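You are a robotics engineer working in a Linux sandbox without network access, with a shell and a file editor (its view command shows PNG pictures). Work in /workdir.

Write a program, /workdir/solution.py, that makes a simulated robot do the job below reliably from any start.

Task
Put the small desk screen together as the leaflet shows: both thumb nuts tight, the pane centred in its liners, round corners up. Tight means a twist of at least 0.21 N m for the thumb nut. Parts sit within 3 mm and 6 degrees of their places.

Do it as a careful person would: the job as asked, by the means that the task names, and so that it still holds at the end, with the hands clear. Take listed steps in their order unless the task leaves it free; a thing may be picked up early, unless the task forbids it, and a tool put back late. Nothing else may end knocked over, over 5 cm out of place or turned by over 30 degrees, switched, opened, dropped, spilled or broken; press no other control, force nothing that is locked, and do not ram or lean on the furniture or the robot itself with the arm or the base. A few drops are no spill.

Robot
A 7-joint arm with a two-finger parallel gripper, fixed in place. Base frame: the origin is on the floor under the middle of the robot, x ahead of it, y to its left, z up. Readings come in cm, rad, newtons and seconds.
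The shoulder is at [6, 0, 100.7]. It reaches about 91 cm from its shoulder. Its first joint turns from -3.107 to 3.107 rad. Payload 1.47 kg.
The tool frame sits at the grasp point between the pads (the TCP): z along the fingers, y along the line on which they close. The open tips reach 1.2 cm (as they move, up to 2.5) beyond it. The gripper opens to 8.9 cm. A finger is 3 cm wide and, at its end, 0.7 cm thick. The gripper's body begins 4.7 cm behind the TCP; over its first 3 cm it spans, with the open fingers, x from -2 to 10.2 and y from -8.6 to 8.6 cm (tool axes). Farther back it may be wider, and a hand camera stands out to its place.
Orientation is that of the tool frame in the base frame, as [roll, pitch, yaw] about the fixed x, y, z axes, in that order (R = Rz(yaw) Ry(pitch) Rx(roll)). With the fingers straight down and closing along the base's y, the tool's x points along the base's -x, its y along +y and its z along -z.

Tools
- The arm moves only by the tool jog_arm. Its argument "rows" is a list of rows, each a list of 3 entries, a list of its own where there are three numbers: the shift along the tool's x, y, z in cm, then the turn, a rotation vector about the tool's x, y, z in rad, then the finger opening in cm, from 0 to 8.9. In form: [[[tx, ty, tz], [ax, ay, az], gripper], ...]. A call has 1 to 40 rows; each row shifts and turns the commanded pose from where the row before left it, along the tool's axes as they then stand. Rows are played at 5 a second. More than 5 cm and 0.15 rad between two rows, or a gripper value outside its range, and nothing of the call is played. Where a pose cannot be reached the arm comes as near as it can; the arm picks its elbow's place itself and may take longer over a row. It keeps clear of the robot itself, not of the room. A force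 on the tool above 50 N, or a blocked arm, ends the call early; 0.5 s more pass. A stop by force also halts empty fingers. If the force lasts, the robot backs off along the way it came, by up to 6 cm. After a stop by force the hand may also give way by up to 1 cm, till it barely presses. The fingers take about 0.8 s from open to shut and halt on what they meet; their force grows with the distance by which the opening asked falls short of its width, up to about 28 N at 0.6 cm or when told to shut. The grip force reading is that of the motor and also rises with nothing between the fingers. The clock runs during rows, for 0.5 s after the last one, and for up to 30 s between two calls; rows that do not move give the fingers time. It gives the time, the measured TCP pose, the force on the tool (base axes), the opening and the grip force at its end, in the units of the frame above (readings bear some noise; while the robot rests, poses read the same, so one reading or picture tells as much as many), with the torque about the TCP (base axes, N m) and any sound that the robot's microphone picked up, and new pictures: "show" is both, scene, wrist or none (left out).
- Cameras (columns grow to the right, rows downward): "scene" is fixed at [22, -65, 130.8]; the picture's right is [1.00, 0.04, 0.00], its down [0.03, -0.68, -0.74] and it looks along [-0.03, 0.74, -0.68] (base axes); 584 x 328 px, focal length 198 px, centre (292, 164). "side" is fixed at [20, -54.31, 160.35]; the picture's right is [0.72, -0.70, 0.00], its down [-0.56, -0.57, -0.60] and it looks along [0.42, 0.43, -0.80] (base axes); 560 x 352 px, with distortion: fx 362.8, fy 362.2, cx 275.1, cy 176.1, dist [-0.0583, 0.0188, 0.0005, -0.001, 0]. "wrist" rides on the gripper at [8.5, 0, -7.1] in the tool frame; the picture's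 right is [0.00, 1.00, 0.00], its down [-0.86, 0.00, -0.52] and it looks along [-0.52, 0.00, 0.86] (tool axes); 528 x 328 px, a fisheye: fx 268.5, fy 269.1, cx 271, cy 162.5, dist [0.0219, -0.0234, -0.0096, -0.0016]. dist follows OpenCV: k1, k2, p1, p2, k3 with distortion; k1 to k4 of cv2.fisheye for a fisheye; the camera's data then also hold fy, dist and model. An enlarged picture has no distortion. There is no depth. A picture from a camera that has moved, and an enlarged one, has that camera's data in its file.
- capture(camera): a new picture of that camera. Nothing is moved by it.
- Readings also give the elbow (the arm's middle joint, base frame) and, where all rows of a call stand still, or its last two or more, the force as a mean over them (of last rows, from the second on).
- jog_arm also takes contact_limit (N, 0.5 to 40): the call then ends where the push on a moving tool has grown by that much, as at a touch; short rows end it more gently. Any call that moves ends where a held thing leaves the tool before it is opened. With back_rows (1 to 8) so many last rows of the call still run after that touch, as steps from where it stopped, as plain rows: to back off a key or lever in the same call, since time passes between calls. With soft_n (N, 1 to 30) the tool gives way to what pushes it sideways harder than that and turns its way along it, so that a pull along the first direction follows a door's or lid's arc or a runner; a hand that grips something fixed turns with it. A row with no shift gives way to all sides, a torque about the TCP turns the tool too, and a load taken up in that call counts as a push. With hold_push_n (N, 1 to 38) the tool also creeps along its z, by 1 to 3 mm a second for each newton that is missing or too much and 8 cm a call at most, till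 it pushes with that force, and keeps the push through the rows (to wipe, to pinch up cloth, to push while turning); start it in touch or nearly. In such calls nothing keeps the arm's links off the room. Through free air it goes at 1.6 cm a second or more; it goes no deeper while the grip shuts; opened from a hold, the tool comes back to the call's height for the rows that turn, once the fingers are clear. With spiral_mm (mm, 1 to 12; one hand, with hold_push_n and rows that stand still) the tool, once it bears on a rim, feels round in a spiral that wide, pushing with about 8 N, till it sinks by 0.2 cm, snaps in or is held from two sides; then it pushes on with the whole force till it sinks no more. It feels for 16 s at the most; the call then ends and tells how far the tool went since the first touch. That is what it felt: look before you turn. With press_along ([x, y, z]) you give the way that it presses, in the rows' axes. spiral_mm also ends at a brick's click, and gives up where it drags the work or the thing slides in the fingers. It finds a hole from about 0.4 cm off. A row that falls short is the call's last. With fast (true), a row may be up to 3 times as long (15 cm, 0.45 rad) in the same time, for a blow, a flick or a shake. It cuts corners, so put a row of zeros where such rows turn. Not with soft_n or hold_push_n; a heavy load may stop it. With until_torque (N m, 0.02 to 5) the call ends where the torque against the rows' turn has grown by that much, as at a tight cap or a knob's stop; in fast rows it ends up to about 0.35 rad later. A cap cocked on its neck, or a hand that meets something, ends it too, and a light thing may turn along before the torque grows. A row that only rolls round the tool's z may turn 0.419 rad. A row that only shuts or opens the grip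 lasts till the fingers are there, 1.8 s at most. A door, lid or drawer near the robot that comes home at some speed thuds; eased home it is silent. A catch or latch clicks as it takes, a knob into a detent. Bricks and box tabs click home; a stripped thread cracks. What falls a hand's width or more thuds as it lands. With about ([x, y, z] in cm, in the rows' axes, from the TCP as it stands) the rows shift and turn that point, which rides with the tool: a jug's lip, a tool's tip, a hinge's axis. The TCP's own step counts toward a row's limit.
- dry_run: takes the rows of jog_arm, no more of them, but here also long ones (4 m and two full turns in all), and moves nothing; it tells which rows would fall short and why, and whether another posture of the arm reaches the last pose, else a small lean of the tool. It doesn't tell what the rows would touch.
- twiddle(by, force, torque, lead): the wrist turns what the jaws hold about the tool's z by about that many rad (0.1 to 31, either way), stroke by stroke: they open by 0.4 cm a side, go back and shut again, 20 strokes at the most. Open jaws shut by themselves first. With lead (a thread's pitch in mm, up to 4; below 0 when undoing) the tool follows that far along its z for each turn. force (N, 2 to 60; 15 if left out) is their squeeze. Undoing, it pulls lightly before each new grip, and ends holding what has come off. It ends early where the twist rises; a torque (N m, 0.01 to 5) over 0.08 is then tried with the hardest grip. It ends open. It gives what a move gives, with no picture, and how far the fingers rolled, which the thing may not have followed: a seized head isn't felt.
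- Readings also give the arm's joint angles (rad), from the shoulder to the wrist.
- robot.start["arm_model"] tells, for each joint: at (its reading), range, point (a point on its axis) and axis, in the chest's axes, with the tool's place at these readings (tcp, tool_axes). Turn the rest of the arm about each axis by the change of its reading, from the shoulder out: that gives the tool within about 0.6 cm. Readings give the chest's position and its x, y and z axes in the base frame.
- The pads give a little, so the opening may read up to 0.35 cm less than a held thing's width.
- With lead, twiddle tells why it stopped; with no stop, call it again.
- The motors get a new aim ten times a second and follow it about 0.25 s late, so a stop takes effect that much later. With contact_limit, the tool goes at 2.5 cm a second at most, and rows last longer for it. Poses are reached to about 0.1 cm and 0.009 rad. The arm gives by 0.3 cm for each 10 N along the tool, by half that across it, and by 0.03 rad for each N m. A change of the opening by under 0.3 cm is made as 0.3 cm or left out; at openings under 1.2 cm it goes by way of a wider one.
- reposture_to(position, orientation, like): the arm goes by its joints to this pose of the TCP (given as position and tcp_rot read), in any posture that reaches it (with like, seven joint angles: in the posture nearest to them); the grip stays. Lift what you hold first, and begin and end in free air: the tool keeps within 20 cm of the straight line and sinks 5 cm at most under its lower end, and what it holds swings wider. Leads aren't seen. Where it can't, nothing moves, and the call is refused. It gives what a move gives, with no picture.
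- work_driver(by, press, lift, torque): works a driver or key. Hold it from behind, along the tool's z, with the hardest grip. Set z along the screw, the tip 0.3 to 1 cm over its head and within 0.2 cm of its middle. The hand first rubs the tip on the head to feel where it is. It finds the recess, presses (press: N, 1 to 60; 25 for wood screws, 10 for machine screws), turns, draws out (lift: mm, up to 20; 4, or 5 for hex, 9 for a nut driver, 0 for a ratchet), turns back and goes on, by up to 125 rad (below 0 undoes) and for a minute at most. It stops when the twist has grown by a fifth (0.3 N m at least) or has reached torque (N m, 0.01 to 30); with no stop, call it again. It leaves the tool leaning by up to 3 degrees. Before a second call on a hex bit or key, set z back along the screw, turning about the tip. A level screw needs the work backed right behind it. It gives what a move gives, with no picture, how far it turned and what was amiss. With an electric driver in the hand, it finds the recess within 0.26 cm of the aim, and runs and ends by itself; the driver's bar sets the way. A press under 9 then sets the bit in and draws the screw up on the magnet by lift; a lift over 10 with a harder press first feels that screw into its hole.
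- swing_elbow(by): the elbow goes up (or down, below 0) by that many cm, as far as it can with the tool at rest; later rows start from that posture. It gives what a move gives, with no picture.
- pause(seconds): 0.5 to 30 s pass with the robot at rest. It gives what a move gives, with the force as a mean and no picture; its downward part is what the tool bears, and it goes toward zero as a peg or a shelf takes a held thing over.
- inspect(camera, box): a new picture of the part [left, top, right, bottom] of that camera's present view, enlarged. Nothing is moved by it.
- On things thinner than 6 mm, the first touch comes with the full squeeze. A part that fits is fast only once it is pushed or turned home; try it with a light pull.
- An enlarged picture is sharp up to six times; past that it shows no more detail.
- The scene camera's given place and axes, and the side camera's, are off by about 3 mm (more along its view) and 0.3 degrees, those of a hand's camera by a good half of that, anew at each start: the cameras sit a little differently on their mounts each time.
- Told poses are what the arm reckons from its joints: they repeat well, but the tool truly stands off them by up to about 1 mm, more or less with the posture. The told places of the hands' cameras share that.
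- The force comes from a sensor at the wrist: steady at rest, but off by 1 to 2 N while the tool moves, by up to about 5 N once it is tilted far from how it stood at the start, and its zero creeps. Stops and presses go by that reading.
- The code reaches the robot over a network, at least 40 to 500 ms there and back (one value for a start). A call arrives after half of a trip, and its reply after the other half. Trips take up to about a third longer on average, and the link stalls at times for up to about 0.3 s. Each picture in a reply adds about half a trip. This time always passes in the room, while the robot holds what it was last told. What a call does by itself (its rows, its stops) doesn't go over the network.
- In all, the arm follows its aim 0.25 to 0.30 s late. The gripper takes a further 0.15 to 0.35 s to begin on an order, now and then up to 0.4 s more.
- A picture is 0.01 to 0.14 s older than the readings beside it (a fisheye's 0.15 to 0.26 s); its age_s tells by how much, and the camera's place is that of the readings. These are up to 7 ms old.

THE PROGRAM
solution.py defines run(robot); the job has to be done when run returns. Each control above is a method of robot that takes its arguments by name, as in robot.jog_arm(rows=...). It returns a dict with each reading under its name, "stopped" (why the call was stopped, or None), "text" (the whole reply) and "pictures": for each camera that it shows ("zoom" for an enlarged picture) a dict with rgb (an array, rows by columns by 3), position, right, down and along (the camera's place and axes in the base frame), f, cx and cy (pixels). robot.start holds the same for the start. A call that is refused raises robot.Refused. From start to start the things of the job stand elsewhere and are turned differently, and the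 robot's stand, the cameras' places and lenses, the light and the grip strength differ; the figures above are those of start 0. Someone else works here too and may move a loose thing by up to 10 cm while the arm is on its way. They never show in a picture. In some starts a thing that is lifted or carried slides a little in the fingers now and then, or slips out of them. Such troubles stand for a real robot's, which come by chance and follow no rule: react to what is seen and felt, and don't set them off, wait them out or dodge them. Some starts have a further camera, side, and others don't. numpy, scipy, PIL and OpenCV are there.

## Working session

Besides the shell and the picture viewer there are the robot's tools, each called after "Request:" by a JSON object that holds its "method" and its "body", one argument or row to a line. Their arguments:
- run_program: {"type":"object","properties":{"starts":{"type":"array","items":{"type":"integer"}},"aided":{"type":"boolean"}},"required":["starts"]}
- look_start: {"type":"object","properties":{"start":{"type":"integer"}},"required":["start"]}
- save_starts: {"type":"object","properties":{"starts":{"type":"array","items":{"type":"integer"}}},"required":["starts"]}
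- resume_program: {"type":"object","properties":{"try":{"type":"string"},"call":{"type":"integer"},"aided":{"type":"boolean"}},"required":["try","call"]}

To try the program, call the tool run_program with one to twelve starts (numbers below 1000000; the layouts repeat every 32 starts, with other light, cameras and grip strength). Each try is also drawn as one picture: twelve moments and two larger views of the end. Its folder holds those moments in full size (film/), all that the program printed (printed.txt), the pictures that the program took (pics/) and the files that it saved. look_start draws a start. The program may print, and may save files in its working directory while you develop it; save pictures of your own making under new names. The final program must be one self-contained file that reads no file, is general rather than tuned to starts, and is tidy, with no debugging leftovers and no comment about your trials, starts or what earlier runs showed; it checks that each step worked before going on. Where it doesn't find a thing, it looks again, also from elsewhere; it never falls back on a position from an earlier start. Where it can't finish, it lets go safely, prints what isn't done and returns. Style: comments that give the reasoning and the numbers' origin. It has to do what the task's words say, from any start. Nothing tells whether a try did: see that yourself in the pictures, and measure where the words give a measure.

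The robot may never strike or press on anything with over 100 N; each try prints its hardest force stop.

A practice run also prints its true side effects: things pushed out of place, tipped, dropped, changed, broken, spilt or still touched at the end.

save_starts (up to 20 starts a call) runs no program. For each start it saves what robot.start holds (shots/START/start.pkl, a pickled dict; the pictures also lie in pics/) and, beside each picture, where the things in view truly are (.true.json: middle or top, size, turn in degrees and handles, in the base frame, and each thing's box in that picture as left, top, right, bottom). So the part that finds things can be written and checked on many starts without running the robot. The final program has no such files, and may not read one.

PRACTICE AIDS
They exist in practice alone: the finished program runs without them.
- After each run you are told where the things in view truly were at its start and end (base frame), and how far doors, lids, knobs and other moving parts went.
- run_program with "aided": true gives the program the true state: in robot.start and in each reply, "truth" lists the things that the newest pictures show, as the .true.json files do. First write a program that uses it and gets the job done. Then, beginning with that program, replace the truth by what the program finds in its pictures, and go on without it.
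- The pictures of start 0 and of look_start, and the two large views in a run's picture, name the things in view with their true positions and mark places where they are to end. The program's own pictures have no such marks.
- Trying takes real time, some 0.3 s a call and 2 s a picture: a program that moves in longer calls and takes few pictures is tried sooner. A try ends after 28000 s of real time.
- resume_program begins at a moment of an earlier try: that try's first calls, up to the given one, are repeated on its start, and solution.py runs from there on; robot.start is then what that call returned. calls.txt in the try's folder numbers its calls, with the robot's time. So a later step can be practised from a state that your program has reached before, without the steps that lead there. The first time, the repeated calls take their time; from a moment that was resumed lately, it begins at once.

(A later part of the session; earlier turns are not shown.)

```bash
cd /workdir && cat src/d_scene.py
```

```text
# ------------------------------------------------------------------ finding things

DESK = 75.0  # a standard desk's height
WORK_DEPTH = 36  # from the desk's front edge to the leaflet
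# How far a fit may stray from its start (cm, rad): a thing on a level top, and one that may lie askew.
RESTING = (2, 2, 0.25, 0.004, 0.004, 0.3)
FALLEN = (1, 1, 0.5, 0.08, 0.08, 0.3)
# Shares of an outline that lie on edges: a right fit has 0.8 to 1, a chance one seldom over 0.65.
# From very near even a bevel counts as a missed edge, so there a low share has to do.
POSSIBLE, LIKELY, SURE, VERY_SURE = 0.45, 0.55, 0.68, 0.78
# How far a part may slide down between the pads. A small part is carried with that and 0.8 cm more of
# room under it, the whole depth of its grasp: if it slips, it is out of the fingers before it lands,
# and drags nothing along. The pane is allowed half of its grasp's depth.
SLIDE = {CLAMP: 5.0, NUT: 0.6, LINER: 1.0, PANE: 2.5}


class Thing:
    def __init__(self, shape, T):
        self.shape, self.pose = shape, T
        self.middle = carry(T, shape.middle)


def search_step(shape):
    """The scan's step for a small part: about as wide as the gaps between its edges."""
    return 0.6 if shape is CLAMP else 0.3


class Scene:
    """What is known of the desk, and the ways to look at it and to move over it."""

    def __init__(self, arm):
        self.arm = arm
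        self.plate = self.tray = self.pane = None
        self.backdrop = np.inf
        self.seats = SEATS
        self.loose = []
        self.mounted = []  # (shape, pose on the plate)
        self.placed = None  # a part that was put in and has yet to pass its check
        self.load = None  # its pose is that of the tool in the held part's frame
        self.last_place = {}  # for each shape, where such a part was last missed or let go

    def assembly(self):
        return joined(PLATE.name, [(PLATE, np.eye(4))] + self.mounted)

    def unmounted(self):
        held = self.load is not None and self.load.shape is PANE
        return [thing for thing in (*self.loose, self.placed, None if held else self.pane) if thing]

    def known(self):
        things = self.unmounted()
        if self.plate is not None:
            things += [Thing(shape, self.plate @ T) for shape, T in [(PLATE, np.eye(4))] + self.mounted]
            things.append(Thing(RIM, self.tray))
        return things

    def free_poses(self, shape, rests):
        """(drawback, pose) pairs for a part in one of its `rests`, on the tray or on the desk toward the plate.

        Best are those with 3 cm of room all round, and near the robot, where it can take the part in
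        any way; but not within 12 cm of the desk's edge, over which a falling part might bounce.
        """
        between = (self.tray[:3, 3] + self.plate[:3, 3]) / 2 - (5, 0, 0)
        spots = np.vstack([carry(self.tray, grid(LEVEL, (6, 6), 3)), between + grid(LEVEL, (8, 16), 4)])
        spots[:, 2] = self.tray[2, 3]
        for thing in self.known():
            spots = spots[thing.shape.distance(carry(inv(thing.pose), spots)) > 2.5]
        spots[:, 2] -= TRAY_FLOOR * (TRAY.distance(carry(inv(self.tray), spots)) > 1)
        poses = [pose(spot) @ rest for spot in spots for rest in rests]
        gaps = [self.gap([(shape, T)]) for T in poses]
        return [(0.3 * max(0, 3 - gap) + 0.02 * norm(T[:3, 3] - self.arm.shoulder)
                 + 0.05 * max(0, self.backdrop - WORK_DEPTH + 12 - T[0, 3]), T)
                for gap, T in zip(gaps, poses) if gap > 1]

    # ---- moving about

    def hand(self, tool, opening):
        """The shapes that move with the tool, each with its pose; a load also where it may slide to."""
        shapes = [(fingers(round(opening, 1)), tool), (BODY, tool)]
        if self.load:
            shape, T = self.load.shape, tool @ inv(self.load.pose)
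            shapes += [(shape, T), (shape, raised(T, -SLIDE[shape]))]
        return shapes

    def gap(self, parts, but=None):
        """Distance from (shape, pose) pairs, which lie within 25 cm of the first, to the nearest known thing."""
        points = [carry(thing.pose, thing.shape.points[::3]) for thing in self.known()
                  if thing is not but and norm(thing.middle - parts[0][1][:3, 3]) < thing.shape.radius + 25]
        if not points:
            return np.inf
        return min(shape.distance(carry(inv(T), np.vstack(points))).min() for shape, T in parts)

    def room(self, tool, opening, but=None):
        """That distance for the hand at this pose, with its load, and with the 0.7 cm by which each
        finger moves to take a part: what lies in that stroke would be pinched along with it."""
        return self.gap([*self.hand(tool, opening), (fingers(round(max(0, opening - 1.4), 1)), tool)], but)

    def in_front(self, tool):
        """Whether the hand stays clear of the leaflet and the other things behind the work."""
        return carry(tool, BODY.corners)[:, 0].max() < self.backdrop

    def travel(self, goal, wind=None):
        """Goes to `goal` up, across and down.

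        A load is carried as low as the things on the way allow, where a fall harms least: 2 cm clears
        the tray's rim and the plate, 4 cm the studs, 9.5 cm the clamps with their liners, 22.5 cm the pane.
        """
        arm = self.arm
        if not self.load:
            arm.unwind()
        for height in (2, 4, 6, 9.5, 22.5) if self.load else (9.5, 22.5):
            ends = []
            for T in (arm.aim, goal):
                low = min(lowest(*part) for part in self.hand(T, arm.width))
                ends.append(arm.within_reach(raised(T, max(0, DESK + height - low)), 0.4))
            if min(self.room(T, arm.width) for T in arm.path(*ends, 2.0, wind)) > 0.8:
                break
        if self.load: log('   carry at', height)  # DEV
        if norm(ends[0][:3, 3] - arm.aim[:3, 3]) > 0.3:
            arm.move(ends[0])
        arm.move(ends[1], wind=wind)
        if norm(ends[1][:3, 3] - goal[:3, 3]) > 0.1:
            arm.move(goal, guard=8)

    def view(self, target, distance, side=None, slant=0.0, aside=0.0):
        """Aims the camera at `target` from the bearing `side`, `slant` off the vertical, then steps `aside`.

        It looks from nearer to the robot where that is out of reach, from farther out where the wrist
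        would meet the robot's own base, and from higher where there is no room.
        """
        arm = self.arm
        if not self.load:
            # The fingers show in the picture: they are kept out of the target's way.
            arm.opening = 1.5 if aside else OPEN
        outward = arm.bearing(pose(target))
        way = pose(turn=UP * (outward if side is None else side))
        eye = target + carry(way, (distance * np.sin(slant), 0, distance * np.cos(slant)))
        outside = np.array([np.cos(outward), np.sin(outward), 0])
        if side is None:
            eye = eye + outside * max(0, 40 - (eye - arm.shoulder) @ outside)
        for _ in range(60):
            along = (target - eye) / norm(target - eye)
            right = np.cross(along, way[:3, 0])
            right /= norm(right)
            camera = pose(eye)
            camera[:3, :3] = np.c_[right, np.cross(along, right), along]
            tool = camera @ pose((aside, 0, 0)) @ inv(arm.mount)
            if arm.spare(tool) < 1.0:
                eye = eye - outside - 0.3 * UP
            elif min(self.room(tool, opening) for opening in (arm.opening, OPEN)) < 2.0:
                eye = eye + 2 * UP
            else:
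                break
        self.travel(tool)

    def picture(self, points=None, blockers=()):
        """A picture, with what the hand holds among the things that hide others."""
        return self.arm.picture(points, [*blockers, *self.hand(self.arm.tool, OPEN)[2:3]])

    # ---- the big things

    def sweep(self, first):
        """Wide pictures of the places `first`, then of the desk within reach, each with its middle.

        Some look across from the side, since the upright pane is only a line from above.
        """
        views = [(place, None) for place in first]
        for bearing, across in ((0, 0), (-0.65, 1), (0.5, 0), (-0.4, 0), (0.6, -1), (-0.9, 1), (0, 1), (0.9, 0)):
            place = self.arm.shoulder + (70 if across else 57) * np.array([np.cos(bearing), np.sin(bearing), 0])
            views.append((place, bearing + across * 2.2 if across else None))
        for place, side in views:
            target = np.r_[place[:2], DESK]
            if side is None:
                self.view(target, 42)
            else:
                self.view(target + 6 * UP, 42, side, 0.65)
            yield target, self.picture()

    def find_big(self, shapes, first=()):
        """Poses of big things; each is found in a wide picture and confirmed from another place."""
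        found = {}
        for target, wide in self.sweep(first):
            for shape in shapes:
                if shape in found:
                    continue
                turns = np.pi if shape in (TRAY, PANE) else FULL
                # The pane's rack holds it 1.2 cm over the desk, and the plate has 0.2 cm feet.
                rest = pose(UP * {PANE: 1.2, TRAY: 0}.get(shape, 0.2))
                fit = search(shape, [rest], [wide], target, (28, 34), 1.5, turns, RESTING, 6)[0]
                show(shape.name, wide, (shape, fit))  # DEV
                if fit.share > SURE:
                    fit = self.confirm(shape, fit.pose)
                    if fit.share > VERY_SURE:
                        found[shape] = fit.pose
            if len(found) == len(shapes):
                return [found[shape] for shape in shapes]
        raise Lost("not found: " + ", ".join(shape.name for shape in shapes if shape not in found))

    def facing(self, T):
        """The bearing of that side of an upright pane which is turned to the robot's front."""
        front = np.r_[self.arm.shoulder[:2] + (30, 0), 0] - T[:3, 3]
        return heading(T) + QUARTER * np.sign(T[:2, 1] @ front[:2])

    def confirm(self, shape, T):
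        """The fit of a big thing near the pose T, in a closer picture."""
        if shape is PANE:
            self.view(carry(T, shape.middle), 34, self.facing(T), 0.7)
        else:
            self.view(carry(T, shape.middle), 33)
        picture = self.picture(shape.frame(T, 1.5),
                               [(thing.shape, thing.pose) for thing in self.unmounted() if thing.shape is not shape])
        starts = turned(shape, T, [-0.04, 0, 0.04] + [np.pi] * (shape not in (TRAY, PANE)))
        axes = picture.sight_axes(T)
        fit = locate(shape, starts, [picture], grid(axes, (1.7, 1.7, 0.9), 0.4), 0.4, RESTING)
        # A finer pass gets off a fit that has taken an edge for its neighbour.
        fine = locate(shape, [fit.pose], [picture], grid(axes, (0.7, 0.7, 1.3), 0.2), 0.2, RESTING)
        if fine.share > fit.share + 0.03:
            fit = fine
        show(shape.name, picture, (shape, fit))  # DEV
        return fit

    def find_again(self, shape, T):
        """The pose of a big thing that stood at T and may have been moved since."""
        fit = self.confirm(shape, T)
        return fit.pose if fit.share > VERY_SURE else self.find_big([shape], [T[:3, 3]] * (shape is not PANE))[0]

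    def survey(self):
        """Sets the camera right, and finds the plate, the pane, and the tray with the small parts."""
        if not any(self.arm.calibrate() for _ in self.sweep(())):
            raise Trouble("the camera does not show the fingers")
        self.plate, tray, pane = self.find_big([PLATE, TRAY, PANE])
        self.pane = Thing(PANE, pane)
        # The leaflet is propped up a hand's width behind the plate, which is 12 cm deep.
        self.backdrop = self.plate[0, 3] + 14
        # The seat farther from the tray comes first, so that no clamp is carried over the other.
        self.seats = sorted(SEATS, key=lambda seat: -norm((self.plate @ seat - tray)[:2, 3]))
        self.last_place = dict.fromkeys(RESTS, tray[:3, 3])
        self.survey_tray(tray)

    def survey_tray(self, tray=None):
        """Finds the parts that stand on the tray, and first the tray itself unless its pose is given."""
        if tray is None:
            self.loose = [thing for thing in self.loose
                          if TRAY.distance(carry(inv(self.tray), [thing.pose[:3, 3]]))[0] > 1]
            tray = self.find_again(TRAY, raised(self.tray, -TRAY_FLOOR))
        # The plate's small details tell the desk's height better than the rim does.
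        self.tray = flat(*tray[:2, 3], self.plate[2, 3] - 0.2 + TRAY_FLOOR, heading(tray))
        self.view(self.tray[:3, 3], 30)
        picture = self.picture(TRAY.frame(self.tray, 1))
        for shape, ((upright, period), *_) in RESTS.items():
            if self.missing(shape):
                fits = search(shape, [upright], [picture], self.tray[:3, 3], (14, 14), search_step(shape), period,
                              RESTING)
                show(shape.name, picture, *[(shape, f) for f in fits[:2]])  # DEV
                for thing in (Thing(shape, fit.pose) for fit in fits if fit.share > VERY_SURE):
                    # One that was just missed or dropped may not stand upright: a hunt looks closer.
                    doubtful = norm((thing.middle - self.last_place[shape])[:2]) < 2.5
                    if self.missing(shape) and self.is_new(shape, thing.pose) and not doubtful:
                        self.loose.append(thing)

    def missing(self, shape):
        """How many of the two parts of this shape are not accounted for."""
        return 2 - sum(thing.shape is shape for thing in (*self.known(), self.load) if thing)

    # ---- small parts that were moved or have fallen

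    def loose_ones(self, shape):
        """The loose parts of a shape, fallen ones first. Any that is missing is looked for: it may lie in the way."""
        for _ in range(self.missing(shape)):
            if not self.hunt(shape):
                break
        things = [thing for thing in self.loose if thing.shape is shape]
        if not things:
            raise Lost("no %s was found" % shape.name)
        return sorted(things, key=lambda thing: -lean(thing.pose))

    def forget(self, thing):
        """Strikes a loose part off the list; if it goes missing, the search starts at its place."""
        self.loose.remove(thing)
        self.last_place[thing.shape] = thing.middle

    def hunt(self, shape):
        """Looks for a missing part and lists it among the loose ones. True if it was found.

        A liner's few straight edges match those of a clamp and its shadow by chance, so a middling
        fit of one counts only if no better one turns up.
        """
        examined, fits = [], []
        for share, place in self.sightings(shape):
            # A place is examined anew only for a clearly better sighting.
            if all(norm((place - other)[:2]) > 2 or share > before + 0.1 for before, other in examined):
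                examined.append((share, place))
                fits += [fit for fit in self.examine(shape, place) if fit.share > SURE]
                if any(shape is not LINER or fit.share > VERY_SURE for fit in fits):
                    break
        if fits:
            T = max(fits, key=lambda fit: fit.share).pose
            # So small a lean is the fit's own error.
            self.loose.append(Thing(shape, flat(*T[:3, 3], heading(T)) if lean(T) < 0.06 else T))
        return bool(fits)

    def sightings(self, shape):
        """(share, place) pairs where a part may lie: its last place, then whatever looks like it in views
        of 28 cm squares round there, of the tray and the plate, and farther and farther off."""
        near = self.last_place[shape]
        yield POSSIBLE, near
        rings = [near + circle(radius, 0, n=n) for radius, n in ((18, 5), (36, 9))]
        for x, y, _ in (near, self.tray[:3, 3], self.plate[:3, 3], *rings[0], *rings[1]):
            centre = np.array([x, y, self.tray[2, 3]])
            if not self.on_desk(centre):
                continue
            self.view(centre, 30)
            picture = self.picture(centre + box(-14, 14, -14, 14, 0, 1))
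            for thing in self.known():
                picture.ignore(thing.shape, thing.pose)
            for rests in (RESTS[shape][:1], RESTS[shape][1:]):
                fits = self.unknown(shape, [picture], centre, 14, rests)
                show('hunt', picture, *[(shape, f) for f in fits[:2]])  # DEV
                yield from ((fit.share, carry(fit.pose, shape.middle)) for fit in fits[:2] if fit.share > LIKELY)

    def unknown(self, shape, pictures, centre, span, rests):
        """Fits round `centre` that are not those of known things, the best first."""
        for picture in pictures:
            picture.keep_to(shape)
        fits = [fit for rest, period in rests for fit in search(
            shape, [rest], pictures, centre, (span, span), search_step(shape), period, FALLEN, 2 + span // 2)]
        return sorted((fit for fit in fits if self.is_new(shape, fit.pose)), key=lambda fit: -fit.share)

    def on_desk(self, point):
        """Whether a point is over the desk before the leaflet, and within the stretched arm's reach."""
        return (self.backdrop - WORK_DEPTH < point[0] < self.backdrop + 3 and point[2] > self.tray[2, 3] - 1.2
                and norm(point - self.arm.shoulder) < self.arm.span + self.arm.wrist_back)

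    def is_new(self, shape, T):
        """Whether a part could lie at T: on the desk, not in a known thing, nor on the edges of its twin."""
        for thing in self.known():
            margin, most = (0.5, 0.4) if thing.shape is shape else (-0.3, 0.15)
            if np.mean(thing.shape.distance(carry(inv(thing.pose) @ T, shape.points)) < margin) > most:
                return False
        return self.on_desk(np.r_[carry(T, shape.middle)[:2], lowest(shape, T)])

    def examine(self, shape, place):
        """Fits within 4 cm of a place, in close pictures from the left and the right.

        The two views tell the height, too: the part may lie on the desk, the tray, the plate or a
        clamp's flange, or stand on a stud or in a slot.
        """
        centre = np.r_[place[:2], self.tray[2, 3]]
        near = [(thing.shape, thing.pose) for thing in self.known()
                if thing.shape in SLIDE and norm(thing.middle - centre) < 12]
        pictures = []
        for aside in (7, -7):
            # The hand is turned alike for both, so that the camera's error is the same in them.
            self.view(centre + UP, 23, aside=aside)
            reach = 4 + shape.radius
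            pictures.append(self.picture(centre + box(-reach, reach, -reach, reach, 0, 4), near))
        rests = [(raised(rest, height), period) for rest, period in RESTS[shape] for height in (-0.1, 0.7)]
        if norm((centre - self.plate[:3, 3])[:2]) < PLATE.radius:
            upright, period = RESTS[shape][0]
            rests += [(raised(upright, height), period) for height in (1.4, 2.1, 3.2, 5.0, 6.2)]
        fits = self.unknown(shape, pictures, centre, 4, rests)
        if fits and fits[0].share < VERY_SURE:
            tilted = [tilt_to_fit(shape, fit.pose, pictures, search_step(shape) / 2) for fit in fits[:5]]
            fits += [fit for fit in tilted if self.is_new(shape, fit.pose)]
        for picture in pictures: show('examine', picture, *[(shape, f) for f in sorted(fits, key=lambda f: -f.share)[:1]])  # DEV
        return fits
```

View /workdir/runs/041_start164/film.png

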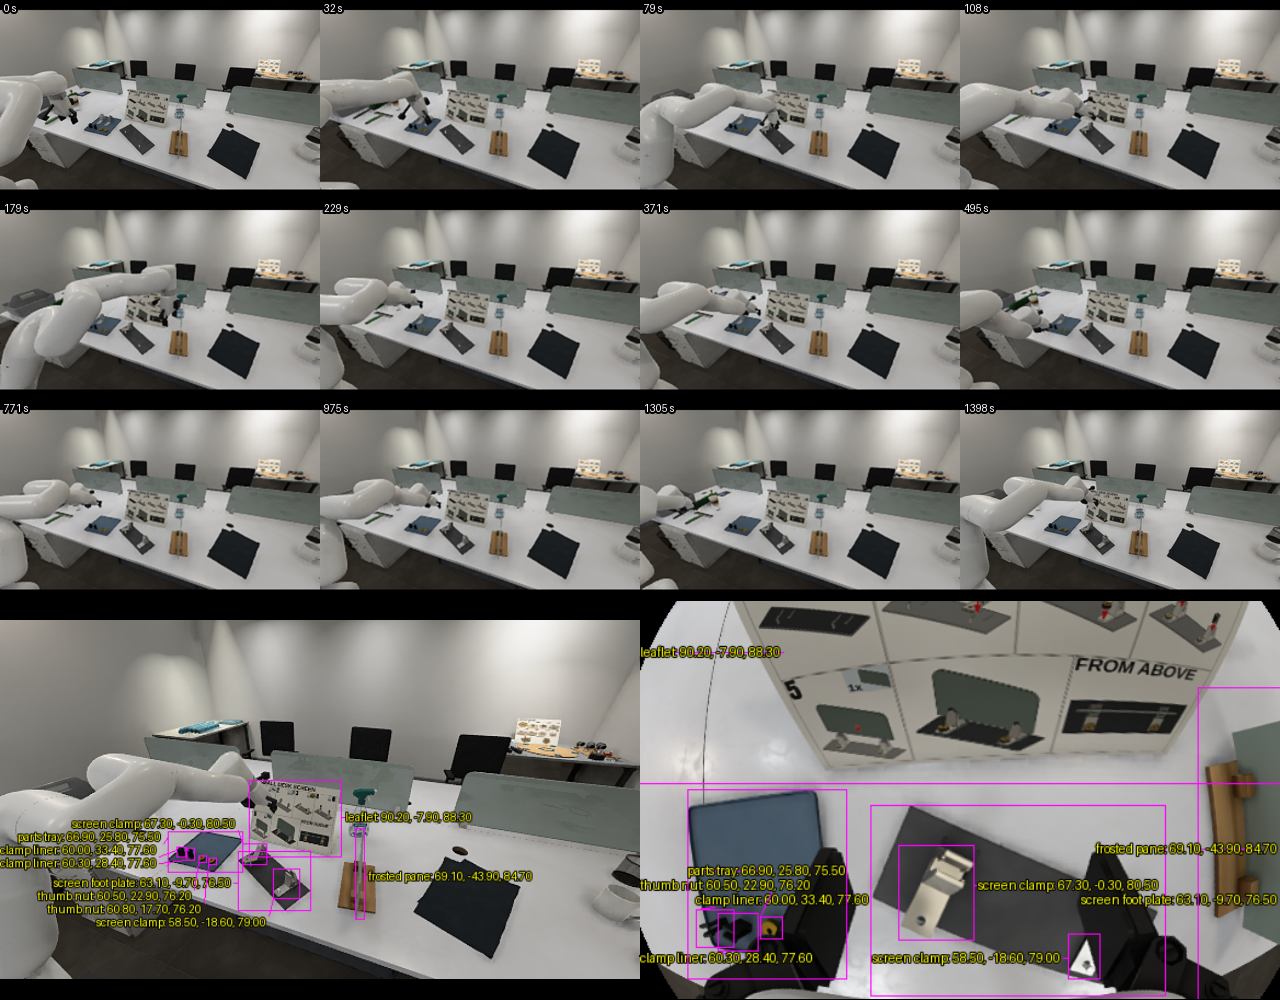

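```bash
cd /workdir && cat dev/mont.py; python3 dev/mont.py /tmp/a.png 420 041_start164:27,32,33,34,35,38,39,40,41 2>&1 | tail -3; ls dev; cat dev/drop2.py
```

```text
import sys,glob,cv2,numpy as np
# mont.py out size RUN:n RUN:n ...
out,size=sys.argv[1],int(sys.argv[2]); ims=[]
for a in sys.argv[3:]:
    r,ns=a.split(':')
    for n in ns.split(','):
        im=cv2.imread(glob.glob(f'/workdir/runs/{r}/o{int(n):03d}_*.jpg')[0]); h,w=im.shape[:2]; c=np.zeros((size,size,3),np.uint8)
        k=size/max(h,w); im=cv2.resize(im,None,fx=k,fy=k,interpolation=cv2.INTER_AREA); c[:im.shape[0],:im.shape[1]]=im[:size,:size]; ims.append(c)
cols=min(len(ims),max(1,1600//size))
while len(ims)%cols: ims.append(np.zeros_like(ims[0]))
cv2.imwrite(out,np.vstack([np.hstack(ims[i:i+cols]) for i in range(0,len(ims),cols)]))
base.py
cal.py
cal2.py
cal3.py
cal4.py
debug.py
drop.py
drop2.py
e1.py
e10.py
e11.py
e12.py
e13.py
e14.py
e15.py
e16.py
e17.py
e18.py
e2.py
e3.py
e4.py
e5.py
e6.py
e7.py
e8.py
e9.py
ed.py
exp1.py
exp2.py
exp3.py
film.py
fit0.py
margins.py
mont.py
parfit.py
pp.py
reach.py
resume.py
sheet.py
t_164.py
t_cf.py
t_cf2.py
t_col.py
t_col2.py
t_ex2.py
t_exam.py
t_hc.py
t_hp.py
t_hp2.py
t_last.py
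t_liner.py
t_n1.py
t_p1.py
t_p2.py
t_plate.py
t_search.py
t_sv.py
t_sv2.py
t_turn.py
t_w.py
t_wid.py
tq.py
truth.py
TMAX=2000
def dev_extra(job,steps):
    p=np.array(job.robot.start['position']); rng=np.random.default_rng(int(abs(p@(100,1000,37))))
    arm,scene,hand=job.arm,job.scene,job.hand; armed=[False]; done=set(); play=arm.play; two=hand.two_views
    def play2(poses,**o):
        far=norm((poses[-1]-arm.aim)[:2,3])>6
        if not(armed[0] and far and scene.load and not o): return play(poses,**o)
        armed[0]=False; k=int(rng.integers(0,max(1,len(poses)-3))); rows=[]
        for i,T in enumerate(poses[:min(40,k+4)]):
            row=inv(arm.aim)@T; rows.append([row[:3,3].tolist(),rotvec(row).tolist(),arm.opening if i<k else arm.width+1.0]); arm.aim=T
        arm.note(job.robot.jog_arm(rows=rows)); arm.aim=arm.tool.copy()
        log('DROPPED',scene.load.shape.name,'row',k,'of',len(poses),'near',ps(arm.tool@inv(hand.hold)))
        arm.note(job.robot.pause(seconds=1.5))
        r=job.robot.capture(camera='scene')
        for t in r.get('truth',[]):
            if scene.load.shape.name in str(t.get('name','')): log('   TRUTH',t)
        arm.opening=0
        with contextlib.suppress(Trouble): play([arm.aim]*2)
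        raise Trouble('forced drop')
    def two2(*a,**k):
        if len(scene.mounted) not in done: done.add(len(scene.mounted)); armed[0]=True
        try: return two(*a,**k)
        finally: armed[0]=False
    arm.play=play2; hand.two_views=two2
    def nocheck(_): arm.rise(5); return True
    out=[]
    for name,put,check,seat,m in steps[:6]:
        if 'nut' in name: check=nocheck; m=[(NUT,raised(m[0][1],THREAD))]
        out.append((name,put,check,seat,m))
    return out
```

```bash
cd /workdir && cat src/b_vision.py
```

```text
# ------------------------------------------------------------------ pictures

class Picture:
    """A picture with its camera's pose. `blockers` are (shape, pose) pairs that may hide things in it."""

    def __init__(self, data, camera, blockers=()):
        self.data, self.blockers = data, list(blockers)
        self.pose, self.eye = camera, camera[:3, 3]
        self.rgb = np.asarray(data["rgb"])
        self.size = np.array(self.rgb.shape[1::-1])
        self.focal = np.array([data["f"], data.get("fy", data["f"])])
        self.centre = np.array([data["cx"], data["cy"]])
        # A gamma of 0.6 lifts the edges of the black liners to the level of the others.
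        self.tone = 255 * (self.rgb.astype(np.float32) / 255) ** np.float32(0.6)
        self.smooth = cv2.GaussianBlur(self.tone, (0, 0), 1.0)
        # Most of a picture is plain surface, so its median slope is its noise.
        steps = norm(self.smooth[1:-1:3, 2::3][:, :-1] - self.smooth[1:-1:3, :-2:3][:, :-1], 2) / 2
        self.grain = max(0.4, float(np.median(steps)))
        self.mask = np.ones(self.rgb.shape[:2], np.uint8)
        self.fields = {}

    def cover(self, shape, T):
        """Blanks out a thing in the foreground, whose strong edges belong to no part."""
        self.blockers.append((shape, T))
        for solid in shape.solids:
            hull = cv2.convexHull(self.project(carry(T, solid)).clip(-1e4, 1e4).astype(np.int32))
            cv2.fillConvexPoly(self.mask, hull, 0)
            cv2.polylines(self.mask, [hull], True, 0, 5)

    def keep_to(self, shape):
        """Blanks out what lies over 5 px from a part's colour.

        Brass has four times as much red as blue, and the other things about as much of each. A liner
        is well under half of full brightness. A clamp is as pale as the desk, so all is kept for it.
        """
        red, _, blue = cv2.split(cv2.blur(self.rgb, (3, 3)).astype(float))
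        colour = {NUT: red > 1.7 * blue + 7, LINER: red < 120, CLAMP: red >= 0}[shape]
        self.mask &= cv2.dilate(colour.astype(np.uint8), np.ones((11, 11)))

    def ignore(self, shape, T):
        """Blanks out the edges of a thing that is known, so that they draw no search to them."""
        for pixel in self.edges(shape, T)[1]:
            cv2.circle(self.mask, tuple(pixel.astype(int).tolist()), 4, 0, -1)

    def project(self, points, camera=None):
        """Pixels of points in the base frame. A whole view is a fisheye's, an enlarged one undistorted."""
        camera = self.pose if camera is None else camera
        local = (np.asarray(points, float) - camera[:3, 3]) @ camera[:3, :3]
        xy, z = local[..., :2], local[..., 2:]
        if self.data.get("model") == "fisheye":
            r, k = norm(xy, -1)[..., None].clip(1e-9), self.data["dist"]
            a = np.arctan2(r, z)
            xy = xy / r * a * (1 + k[0] * a ** 2 + k[1] * a ** 4 + k[2] * a ** 6 + k[3] * a ** 8)
        else:
            xy = xy / z.clip(1e-3)
        return xy * self.focal + self.centre

    def scale(self, point):
        """Pixels per cm at a point."""
        return self.focal[0] / norm(point - self.eye)

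    def sight_axes(self, T):
        """Two level axes and the sight line to a pose: along that, its picture only grows or shrinks."""
        return [*LEVEL, (T[:3, 3] - self.eye) / norm(T[:3, 3] - self.eye)]

    def clear(self, points):
        """Which points lie in the picture and are not hidden by a blocker, grown by 0.2 cm."""
        pixels = self.project(points)
        free = ((pixels > 3) & (pixels < self.size - 4)).all(1)
        for shape, T in self.blockers:
            back = inv(T)
            free &= ~shape.hides(carry(back, points), carry(back, self.eye), 0.2)
        return free

    def edges(self, shape, T, cull=True):
        """The shape's edge samples that should show: points (own frame), pixels and normals,
        and what part of its whole outline they are. Without `cull` only the shape itself hides any."""
        whole = shape.outline(carry(inv(T), self.eye))
        chosen = whole[self.clear(carry(T, shape.points[whole]))] if cull else whole
        points = shape.points[chosen]
        pixels = self.project(carry(T, points))
        along = self.project(carry(T, points + 0.02 * shape.tangents[chosen])) - pixels
        length = norm(along, 1)
        # An edge that is seen nearly end-on has no direction in the picture.
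        keep = length > 0.3 * 0.02 * self.scale(carry(T, shape.middle))
        normals = along[keep, ::-1] * (-1, 1) / length[keep, None]
        return points[keep], pixels[keep], normals, len(chosen) / max(1, len(whole))

    def field(self, blur):
        """Edge strength (0 to 1) times the edge's doubled angle, as two channels.

        Doubling makes it blind to which side is brighter, which on metal changes with the light.
        """
        blur = max(0.7, round(blur * 2) / 2)
        if blur not in self.fields:
            inner = min(blur, 1.5)
            tone = cv2.GaussianBlur(self.tone, (0, 0), inner)
            gx, gy = cv2.Sobel(tone, -1, 1, 0) / 8, cv2.Sobel(tone, -1, 0, 1) / 8
            xx, yy, xy = (gx * gx).sum(2), (gy * gy).sum(2), (gx * gy).sum(2)
            total = xx + yy + (2 + 2 * self.grain) ** 2
            field = np.dstack([(xx - yy) / total, 2 * xy / total])
            self.fields[blur] = cv2.GaussianBlur(field * self.mask[..., None], (0, 0), blur)
        return self.fields[blur]

    def find_edges(self, pixels, normals, span):
        """Along each normal, the offset (px) of the best edge within `span`, and its contrast."""
        offsets = np.arange(-np.ceil(span) - 1, np.ceil(span) + 1.1, 0.5)
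        line = pixels[:, None] + offsets[None, :, None] * normals[:, None]
        aside = (normals[:, ::-1] * (-1.5, 1.5))[:, None]
        profile = sum(lookup(self.smooth, line + k * aside) for k in (-1, 0, 1)) / 3
        slope = norm(profile[:, 2:] - profile[:, :-2], 2)
        offsets = offsets[2:-2]
        peak = (slope[:, 1:-1] >= slope[:, :-2]) & (slope[:, 1:-1] > slope[:, 2:])
        merit = np.sqrt(slope[:, 1:-1]) * peak * np.exp(-(offsets / span) ** 2)
        best, row = merit.argmax(1), np.arange(len(pixels))
        before, at, after = (slope[row, best + k] for k in range(3))
        shift = 0.25 * (before - after) / np.minimum(before - 2 * at + after, -1e-6)
        return offsets[best] + shift.clip(-0.25, 0.25), at * peak[row, best] * lookup(self.mask, pixels[None])[0]


def lookup(image, pixels, border=cv2.BORDER_REPLICATE):
    pixels = pixels.astype(np.float32)
    return cv2.remap(image, pixels[..., 0], pixels[..., 1], cv2.INTER_LINEAR, borderMode=border)


def nudged(T, pivot, step):
    """T shifted by step[:3] and turned by step[3:] about `pivot`, all in T's own frame."""
    return T @ pose(pivot + step[:3], step[3:]) @ pose(-pivot)


def scan(shape, starts, pictures, shifts, step, wide=False):
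    """Edge agreement of each pose in `starts` under each of `shifts` (base frame).

    In a `wide` scan the shifts are so long that what is hidden at the start says nothing of the rest.
    """
    scores = np.zeros((len(starts), len(shifts)))
    for row, T in zip(scores, starts):
        count = 0
        for picture in pictures:
            points, _, normals, part = picture.edges(shape, T, not wide)
            if len(points) < 10:
                continue
            some = np.linspace(0, len(points) - 1, min(80 if wide else 150, len(points))).astype(int)
            nx, ny = normals[some].T
            field = picture.field(0.45 * step * picture.scale(carry(T, shape.middle)))
            found = lookup(field, picture.project(carry(T, points[some])[None] + shifts[:, None]),
                           cv2.BORDER_CONSTANT)
            row += min(1, 1.5 * part) * (found[..., 0] @ (nx * nx - ny * ny) + found[..., 1] @ (2 * nx * ny))
            count += len(some)
        row /= count + 10
    return scores


def grid(axes, spans, step):
    """Shifts on a grid along the given axes, each out to its span."""
    ranges = [np.arange(-np.floor(s / step), np.floor(s / step) + 0.5) * step for s in spans]
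    return np.stack(np.meshgrid(*ranges), -1).reshape(-1, len(spans)) @ np.asarray(axes, float)


# A fitted pose, and the share of its edge samples in view that lie on edges of the pictures.
Fit = collections.namedtuple("Fit", "pose share")


def refine(shape, T, pictures, slack, span=0.2, prior=None, pivot=None):
    """Moves the pose until the shape's edges lie on those of the pictures.

    `slack` holds the six spreads (cm, rad; in the shape's frame, about `pivot`) by which the pose
    may differ from `prior`. The search narrows from `span` cm to two pixels.
    """
    pivot = shape.middle if pivot is None else np.asarray(pivot, float)
    prior = T if prior is None else prior
    stiffness = 1 / np.asarray(slack, float)
    hits = count = 0
    for narrowing in (1, 0.7, 0.5, 0.35, 0.25, 0.15, 0):
        slopes, gaps, weights, hits, count = [], [], [], 0, 0
        for picture in pictures:
            points, pixels, normals, _ = picture.edges(shape, T)
            if len(points) < 5:
                continue
            reach = max(2.0, narrowing * span * picture.scale(carry(T, pivot)))
            gap, contrast = picture.find_edges(pixels, normals, reach)
            trust = contrast ** 2 / (contrast ** 2 + (2 + 2 * picture.grain) ** 2)
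            moved = [picture.project(carry(nudged(T, pivot, 1e-4 * e), points)) for e in np.eye(6)]
            slopes.append(np.stack([((m - pixels) * normals).sum(1) / 1e-4 for m in moved], 1) / reach)
            gaps.append(gap / reach)
            weights.append(trust)
            hits += ((abs(gap) < 1.5) & (contrast > 1 + 2.5 * picture.grain)).sum()
            count += len(points)
        if count < 10:
            return Fit(T, 0.0)
        J, gap, trust = np.vstack(slopes), np.concatenate(gaps), np.concatenate(weights)
        off = inv(prior @ pose(pivot)) @ T @ pose(pivot)
        off = np.r_[off[:3, 3], rotvec(off)]
        step = np.zeros(6)
        for _ in range(4):
            # Neighbouring samples err alike, so all of them count as about 30 readings.
            w = trust / (1 + ((gap - J @ step) / 0.35) ** 2) * min(1, 30 / count) / 0.25 ** 2
            step = np.linalg.solve(J.T @ (J * w[:, None]) + np.diag(stiffness ** 2),
                                   J.T @ (w * gap) - stiffness ** 2 * off)
        T = nudged(T, pivot, step)
    return Fit(T, hits / count)


def locate(shape, starts, pictures, shifts, step, slack, tries=3, pivot=None):
    """The best fit that grows out of the best few cells of a scan."""
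    scores = scan(shape, starts, pictures, shifts, step)
    fits = []
    for _ in range(tries):
        i, j = np.unravel_index(scores.argmax(), scores.shape)
        if scores[i, j] < -1:
            break
        fits.append(refine(shape, pose(shifts[j]) @ starts[i], pictures, slack, 1.5 * step, pivot=pivot))
        scores[max(0, i - 1):i + 2, norm(shifts - shifts[j], 1) < 2.1 * step] = -2
    return max(fits, key=lambda fit: fit.share)


def in_view(shape, fit, pictures):
    """The fit, marked down if under two thirds of it show: a sliver matches any straight line."""
    shown = max(picture.edges(shape, fit.pose)[3] for picture in pictures)
    return Fit(fit.pose, fit.share * min(1, 1.5 * shown))


def tilt_to_fit(shape, T, pictures, step):
    """The fit of a part that may lean on something: it is tilted every way for as long as that gains."""
    fit = Fit(T, 0.0)
    axes = [axis / norm(axis) for axis in grid(np.eye(3), (1, 1, 1), 1) if axis.any()]
    for _ in range(5):
        middle = carry(fit.pose, shape.middle)
        starts = [fit.pose] + [swung(fit.pose, middle, angle * axis) for angle in (0.15, 0.32, 0.5) for axis in axes]
        new = in_view(shape, locate(shape, starts, pictures, grid(np.eye(3), [4.1 * step] * 3, step), step,
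                                    (1, 1, 1, 0.3, 0.3, 0.3), 6), pictures)
        if new.share < fit.share + 0.01:
            break
        fit = new
    # With so much freedom a chance fit scores about 0.1 more.
    return Fit(fit.pose, fit.share - 0.1)


def turned(shape, T, angles):
    """T turned about the vertical through the shape's middle by each of the angles."""
    return [swung(T, carry(T, shape.middle), UP * a) for a in angles]


def search(shape, rests, pictures, centre, spans, step, turns, slack, tries=10):
    """Fits of a shape anywhere on a level rectangle, the best first, one for each place.

    `rests` are its ways to lie at the origin, and each may be turned by up to `turns` rad.
    Which edges show depends on the place, so the rectangle is scanned tile by tile.
    """
    angles = np.linspace(0, turns, int(turns * shape.radius / (1.3 * step)) + 1, endpoint=False)
    poses = [pose(turn=UP * a) @ rest for rest in rests for a in angles]
    half = int(min(10, 7 / step))
    shifts = grid(LEVEL, ((half + 0.1) * step,) * 2, step)
    counts = np.ceil(np.asarray(spans) / ((half + 0.5) * step))
    cells = []
    for tile in np.ndindex(*counts.astype(int)):
        origin = centre + (tile - (counts - 1) / 2) * (2 * half + 1) * step @ LEVEL
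        scores = scan(shape, [pose(origin) @ T for T in poses], pictures, shifts, step, wide=True)
        cells += [(scores[i, j], origin + shifts[j], poses[i]) for j, i in enumerate(scores.argmax(0))]
    cells.sort(key=lambda cell: -cell[0])
    places, fits = [], []
    for _, place, T in cells:
        if len(places) < tries and all(norm(place - other) > 2.1 * step for other in places):
            places.append(place)
            # The scan is too coarse to tell a thing's front from its back: try both.
            near = [a + b for a in (0, np.pi) if a < turns or not a
                    for b in np.array([-0.6, 0, 0.6] if turns else [0]) * step / shape.radius]
            fit = locate(shape, turned(shape, pose(place) @ T, near), pictures,
                         grid(LEVEL, (step, step), step / 2), step / 2, slack, 2)
            fits.append(in_view(shape, fit, pictures))
    kept = []
    for fit in sorted(fits, key=lambda fit: -fit.share):
        if all(norm(carry(fit.pose, shape.middle) - carry(other.pose, shape.middle)) > 0.6 * shape.radius
               for other in kept):
            kept.append(fit)
    return kept
```

```bash
cd /workdir && cat src/a_geom.py
```

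```text
"""Puts the desk screen together in the leaflet's order: clamps, thumb nuts, liners, pane.

Things are found with the hand's camera alone, by fitting the edges of their shapes to its pictures.
That camera sits some millimetres off its told place, more than the parts' play allows, so it is first
set right by its view of the fingers. A held part and the place where it goes are both measured with
the hand turned the same way, and what is left of the error cancels. Each part is lowered by feel, let
go and looked at, and put right if need be. One that was moved or has slipped out is looked for anew,
and stood up if it has fallen over. Lengths are in cm, angles in rad.
"""
import collections
import contextlib
import functools
import itertools

import cv2
import numpy as np
from scipy.spatial import ConvexHull
from scipy.spatial.transform import Rotation


class Trouble(Exception):
    """A step did not work; the message says what was seen or felt."""


class Lost(Trouble):
    """A thing was looked for all over the desk, in vain."""


# ------------------------------------------------------------------ poses (4 x 4, cm)

UP, DOWN, LEVEL = np.array([0, 0, 1.0]), np.array([0, 0, -1.0]), np.eye(3)[:2]
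QUARTER, FULL = np.pi / 2, 2 * np.pi


def pose(shift=(0, 0, 0), turn=(0, 0, 0)):
    """The pose with this origin, turned by this rotation vector."""
    T = np.eye(4)
    T[:3, :3] = Rotation.from_rotvec(turn).as_matrix()
    T[:3, 3] = shift
    return T


def flat(x, y, z, yaw):
    return pose((x, y, z), (0, 0, yaw))


def raised(T, height):
    return pose((0, 0, height)) @ T


def swung(T, point, turn):
    """T turned about a point by a rotation vector, both of the base frame."""
    return pose(point, turn) @ pose(-np.asarray(point)) @ T


def inv(T):
    return np.linalg.inv(T)


def carry(T, points):
    return np.asarray(points, float) @ T[:3, :3].T + T[:3, 3]


def rotvec(R):
    return Rotation.from_matrix(R[:3, :3]).as_rotvec()


def heading(R):
    """The part of a rotation that is about the vertical."""
    return np.arctan2(R[1, 0] - R[0, 1], R[0, 0] + R[1, 1])


def lean(T):
    """Angle between a pose's z axis and the vertical."""
    return np.arccos(np.clip(T[2, 2], -1, 1))


def wrap(angle):
    return (angle + np.pi) % (2 * np.pi) - np.pi


def norm(v, axis=None):
    return np.linalg.norm(v, axis=axis)


# ------------------------------------------------------------------ shapes

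def box(x0, x1, y0, y1, z0, z1):
    return np.array([[x, y, z] for x in (x0, x1) for y in (y0, y1) for z in (z0, z1)], float)


def prism(half_width, profile):
    """A (y, z) profile drawn out along x."""
    return np.array([[x, y, z] for x in (-half_width, half_width) for y, z in profile], float)


def circle(radius, z, centre=(0, 0), n=24):
    a = np.arange(n) * 2 * np.pi / n
    return np.c_[centre[0] + radius * np.cos(a), centre[1] + radius * np.sin(a), np.full(n, z)]


class Shape:
    """A rigid thing as a union of convex solids, with sample points along its edges.

    `rims` are (points, normal) pairs: the mouths of holes, which show as edges on a face.
    """

    def __init__(self, name, solids, rims=(), spacing=0.15):
        self.name = name
        self.solids = [np.asarray(s, float) for s in solids]
        self.corners = np.vstack(self.solids)
        self.middle = (self.corners.min(0) + self.corners.max(0)) / 2
        self.radius = norm(self.corners - self.middle, 1).max()
        self.planes, edges = [], []
        for solid in self.solids:
            hull = ConvexHull(solid)
            self.planes.append(np.unique(hull.equations.round(5), axis=0))
            for f, (corners, neighbours) in enumerate(zip(hull.simplices, hull.neighbors)):
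                for k, g in enumerate(neighbours):
                    n1, n2 = hull.equations[f, :3], hull.equations[g, :3]
                    if g > f and n1 @ n2 < 0.9995:
                        edges.append((*solid[np.delete(corners, k)], n1, n2, n1 @ n2 < 0.8))
        for points, normal in rims:
            edges += [(a, b, normal, normal, True) for a, b in zip(points, np.roll(points, 1, 0))]
        rows = []
        for a, b, n1, n2, sharp in edges:
            count = max(1, round(norm(b - a) / spacing))
            rows += [np.r_[a + (b - a) * (k + 0.5) / count, (b - a) / norm(b - a), n1, n2, sharp]
                     for k in range(count)]
        rows = np.array(rows)
        rows = rows[~self._seam(rows)]
        self.points, self.tangents = rows[:, 0:3], rows[:, 3:6]
        self.sides, self.sharp = (rows[:, 6:9], rows[:, 9:12]), rows[:, 12] > 0

    def _seam(self, rows):
        """Where two solids meet flush the union has no edge: half a ring round it is inside."""
        n1, n2 = rows[:, 6:9], rows[:, 9:12]
        across = np.cross(rows[:, 3:6], n1)
        angles = (np.arange(24) + 0.5) * np.pi / 12
        inside = np.mean([self.distance(rows[:, :3] + 0.02 * (np.cos(a) * n1 + np.sin(a) * across)) < 0
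                          for a in angles], 0)
        bent = (n1 * n2).sum(1) < 0.8
        return (inside > 0.95) | (bent & (abs(inside - 0.5) < 0.03))

    def distance(self, points):
        """How far points lie outside the shape at least; below 0 inside it."""
        return np.min([(points @ p[:, :3].T + p[:, 3]).max(1) for p in self.planes], 0)

    def frame(self, T, margin):
        """The corners of a box round the shape at pose T, `margin` wider on each side."""
        low, high = self.corners.min(0) - (margin, margin, 0), self.corners.max(0) + margin
        return carry(T, box(*np.c_[low, high].ravel()))

    def lying(self, turn):
        """The pose in which the shape, turned so, lies on the plane z = 0, its middle over the origin."""
        T = pose(turn=turn)
        return pose(-np.r_[carry(T, self.middle)[:2], carry(T, self.corners)[:, 2].min()]) @ T

    def hides(self, points, eye, margin):
        """Which sight lines from `points` to `eye` pass through the shape, grown by `margin`."""
        hidden = np.zeros(len(points), bool)
        for p in self.planes:
            rate = (eye - points) @ p[:, :3].T
            cut = -(points @ p[:, :3].T + p[:, 3] - margin) / np.where(abs(rate) < 1e-9, 1e-9, rate)
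            enter = np.where(rate <= -1e-9, cut, 0).max(1).clip(0)
            leave = np.where(rate > -1e-9, cut, 1).min(1).clip(max=1)
            hidden |= enter < leave
        return hidden

    def outline(self, eye):
        """Indices of the edge samples that show from `eye` (given in the shape's frame)."""
        front1, front2 = (((eye - self.points) * n).sum(1) > 0 for n in self.sides)
        chosen = np.flatnonzero((front1 != front2) | (front1 & self.sharp))
        return chosen[~self.hides(self.points[chosen], eye, -0.02)]


class Lines:
    """Straight edges that always show, given by their ends; they are fitted like a shape's."""

    def __init__(self, ends):
        ends = np.array(ends, float)
        self.points = np.vstack([np.linspace(a, b, 12) for a, b in ends])
        self.tangents = np.repeat([(b - a) / norm(b - a) for a, b in ends], 12, 0)
        self.middle = self.points.mean(0)

    def outline(self, _):
        return np.arange(len(self.points))


# The sizes below were measured on the parts, by fitting these shapes to enlarged pictures
# from all round; the outer sizes agree with the listed ones. z = 0 is the underside.

# Clamp: origin in the hole, y from the hole to the slot, x along the slot.
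FLANGE, SLOT_Y, SLOT_FLOOR, CLAMP_TOP = 0.8, 5.8, 2.8, 6.4
CLAMP = Shape(
    "clamp",
    [box(-1.69, 1.69, -1.39, 8.0, 0, 0.78), box(-1.64, 1.64, 5.07, 6.53, 0.78, 2.77)]
    + [[[sx * w, SLOT_Y + sy * y, z] for sx in (-1, 1)
        for w, y, z in ((1.64, 0.73, 0.78), (1.64, 2.18, 0.78), (1.385, 0.73, 6.38), (1.385, 1.275, 6.38))]
       for sy in (-1, 1)]
    + [box(sx * 1.17, sx * 1.39, SLOT_Y + sy * 0.47, SLOT_Y + sy * 0.73, 2.77, 5.79)
       for sx in (-1, 1) for sy in (-1, 1)],
    rims=[(circle(0.485, 0.78, n=40), UP), (circle(0.485, 0, n=40), DOWN)])

# Thumb nut: a knurled disc on a collar.
NUT_TOP = 1.6
NUT = Shape(
    "thumb nut",
    [np.vstack([circle(1.41, 0.5, n=40), circle(1.41, 1.5, n=40), circle(1.31, NUT_TOP, n=40)]),
     np.vstack([circle(0.9, 0), circle(0.9, 0.5)])],
    rims=[(circle(0.43, NUT_TOP, n=40), UP), (circle(1.31, NUT_TOP, n=40), UP),
          (circle(0.43, 0, n=40), DOWN)], spacing=0.25)

# Liner: a U along x with a thick, flared lip on each wall.
LINER_TOP, LINER_FLOOR = 4.52, 0.36
LINER = Shape(
    "liner",
    [prism(1.1, [(s * y, z) for s in (-1, 1) for y, z in ((0.51, 0), (0.675, 0.165), (0.675, LINER_FLOOR))])]
    + [box(-1.1, 1.1, s * 0.333, s * 0.675, LINER_FLOOR, 3.69) for s in (-1, 1)]
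    + [prism(1.1, [(s * 0.333, 3.69), (s * 0.95, 3.69), (s * 0.95, LINER_TOP), (s * 0.55, LINER_TOP),
                   (s * 0.333, 4.15)]) for s in (-1, 1)], spacing=0.12)

# The fingers squash it by 4 % of its length.
PINCHED_LINER = Shape("liner", [solid * (0.96, 1, 1) for solid in LINER.solids], spacing=0.12)

# Foot plate: x along it, the studs at -y, two guide ribs behind each stud.
PLATE_TOP, STUD_X, STUD_Y = 0.6, 10.0, -3.39
SEATS = [flat(s * STUD_X, STUD_Y, PLATE_TOP, 0) for s in (-1, 1)]
STUD_TOP = 2.2
PIN = np.vstack([circle(0.4, 0), circle(0.4, 2.03), circle(0.3, STUD_TOP)])
PLATE = Shape(
    "foot plate",
    [box(-16.96, 16.96, -5.87, 5.87, 0, PLATE_TOP)] + [carry(seat, PIN) for seat in SEATS]
    + [carry(seat, box(s * 1.84, s * 2.17, 3.64, 7.86, 0, 0.27)) for seat in SEATS for s in (-1, 1)],
    spacing=0.3)

# The part of a stud that stands out of a clamp, in the clamp's frame.
STUD = Shape("stud", [np.maximum(PIN, (-1, -1, FLANGE))], spacing=0.08)

# Pane: x along it, origin in the middle of its lower edge, the round corners on top.
PANE_HALF, PANE_TOP, PANE_ROUND = 15.0, 17.0, 3.0
PANE_SIDE = [(PANE_HALF, 0)] + [(PANE_HALF - PANE_ROUND * (1 - np.cos(a)), PANE_TOP - PANE_ROUND * (1 - np.sin(a)))
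                                for a in np.linspace(0, np.pi / 2, 9)]
PANE = Shape("pane", [[[s * x, y, z] for s in (-1, 1) for y in (-0.3, 0.3) for x, z in PANE_SIDE]], spacing=0.4)

# Tray: only its outline is fitted. The rim, which is in the fingers' way, stands on the tray's floor.
TRAY_FLOOR = 0.4
TRAY = Shape("tray", [box(-12, 12, -11, 11, 0, 1.1)], spacing=0.5)
RIM = Shape("rim", [side for s in (-1, 1) for side in (box(s * 11.6, s * 12, -11, 11, 0, 0.7),
                                                       box(-12, 12, s * 10.6, s * 11, 0, 0.7))], spacing=0.3)

# The ways in which the small parts can lie, upright first: on the broad faces of their hulls. With
# each goes the turn about the vertical after which it looks the same again.
RESTS = {shape: [(shape.lying(turn), period) for turn, period in ways] for shape, ways in {
    CLAMP: [((0, 0, 0), FULL), ((0, 1.62, 0), FULL), ((0, -1.62, 0), FULL), ((-1.73, 0, 0), FULL),
            ((2.38, 0, 0), FULL)],
    NUT: [((0, 0, 0), 0), ((QUARTER, 0, 0), FULL), ((np.pi, 0, 0), 0)],
    LINER: [((0, 0, 0), np.pi), ((1.49, 0, 0), FULL), ((0, QUARTER, 0), FULL), ((np.pi, 0, 0), np.pi)],
}.items()}


def joined(name, parts):
    """(shape, pose) pairs as one shape."""
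    return Shape(name, [carry(T, solid) for shape, T in parts for solid in shape.solids], spacing=0.25)


def fingertip(width):
    """How far the tips reach beyond the TCP: they swing on 5.5 cm links, from 1.2 to 2.5 cm."""
    return np.sqrt(5.5 ** 2 - (width / 2 - 0.9) ** 2) - 3.0


@functools.lru_cache
def fingers(width):
    """The two fingers with their knuckles, in the tool frame."""
    tip, inner = fingertip(width), width / 2
    sections = [(0.75, 1.55, tip), (1.4, 1.6, tip - 3.5), (2.1, 1.9, tip - 4.6), (4.5, 1.9, tip - 7.5)]
    return Shape("fingers", [[[sx * half, side * (inner + y), z] for thick, half, z in pair
                              for sx in (-1, 1) for y in (0, thick)]
                             for pair in zip(sections, sections[1:]) for side in (-1, 1)], spacing=1.0)


def finger_outline(width):
    """What the hand's camera sees of the wide open fingers against the desk: on each, the pad's
    end and far side, and the end and the two-stepped back of the plate that carries it."""
    return Lines([[(x, side * (width / 2 + y), z) for x, y, z in line] for side in (-1, 1) for line in (
        ((-1.2, 0, 1.04), (1.2, 0, 1.04)), ((-1.39, 0, -2.2), (-1.39, 0, 0.8)),
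        ((1.5, 0.25, 1.06), (1.5, 0.6, 1.06)), ((1.5, 0.76, -0.1), (1.5, 0.76, 1)),
        ((1.5, 0.85, -2.2), (1.5, 0.85, -0.7)))])


# The gripper's body with the camera on its +x side, and the forearm's end behind it.
BODY = Shape("hand", [box(-2, 2, -8.6, 8.6, -7.7, -4.7), box(-4.5, 4.5, -6, 6, -25, -7.7),
                      box(0, 10.5, -4.5, 4.5, -12, -4.7)], spacing=1.0)


def lowest(shape, T):
    return carry(T, shape.corners)[:, 2].min()


def grasp(tips, side, width, tilt=0.0):
    """The tool's pose in a part's frame: fingers down with their tips at `tips`, the camera toward
    the bearing `side`. A `tilt` above 0 leans the hand over to the camera's side."""
    return (pose(tips, UP * side) @ pose(turn=(np.pi, 0, 0)) @ pose(turn=(0, -tilt, 0))
            @ pose((0, 0, -fingertip(width))))
```

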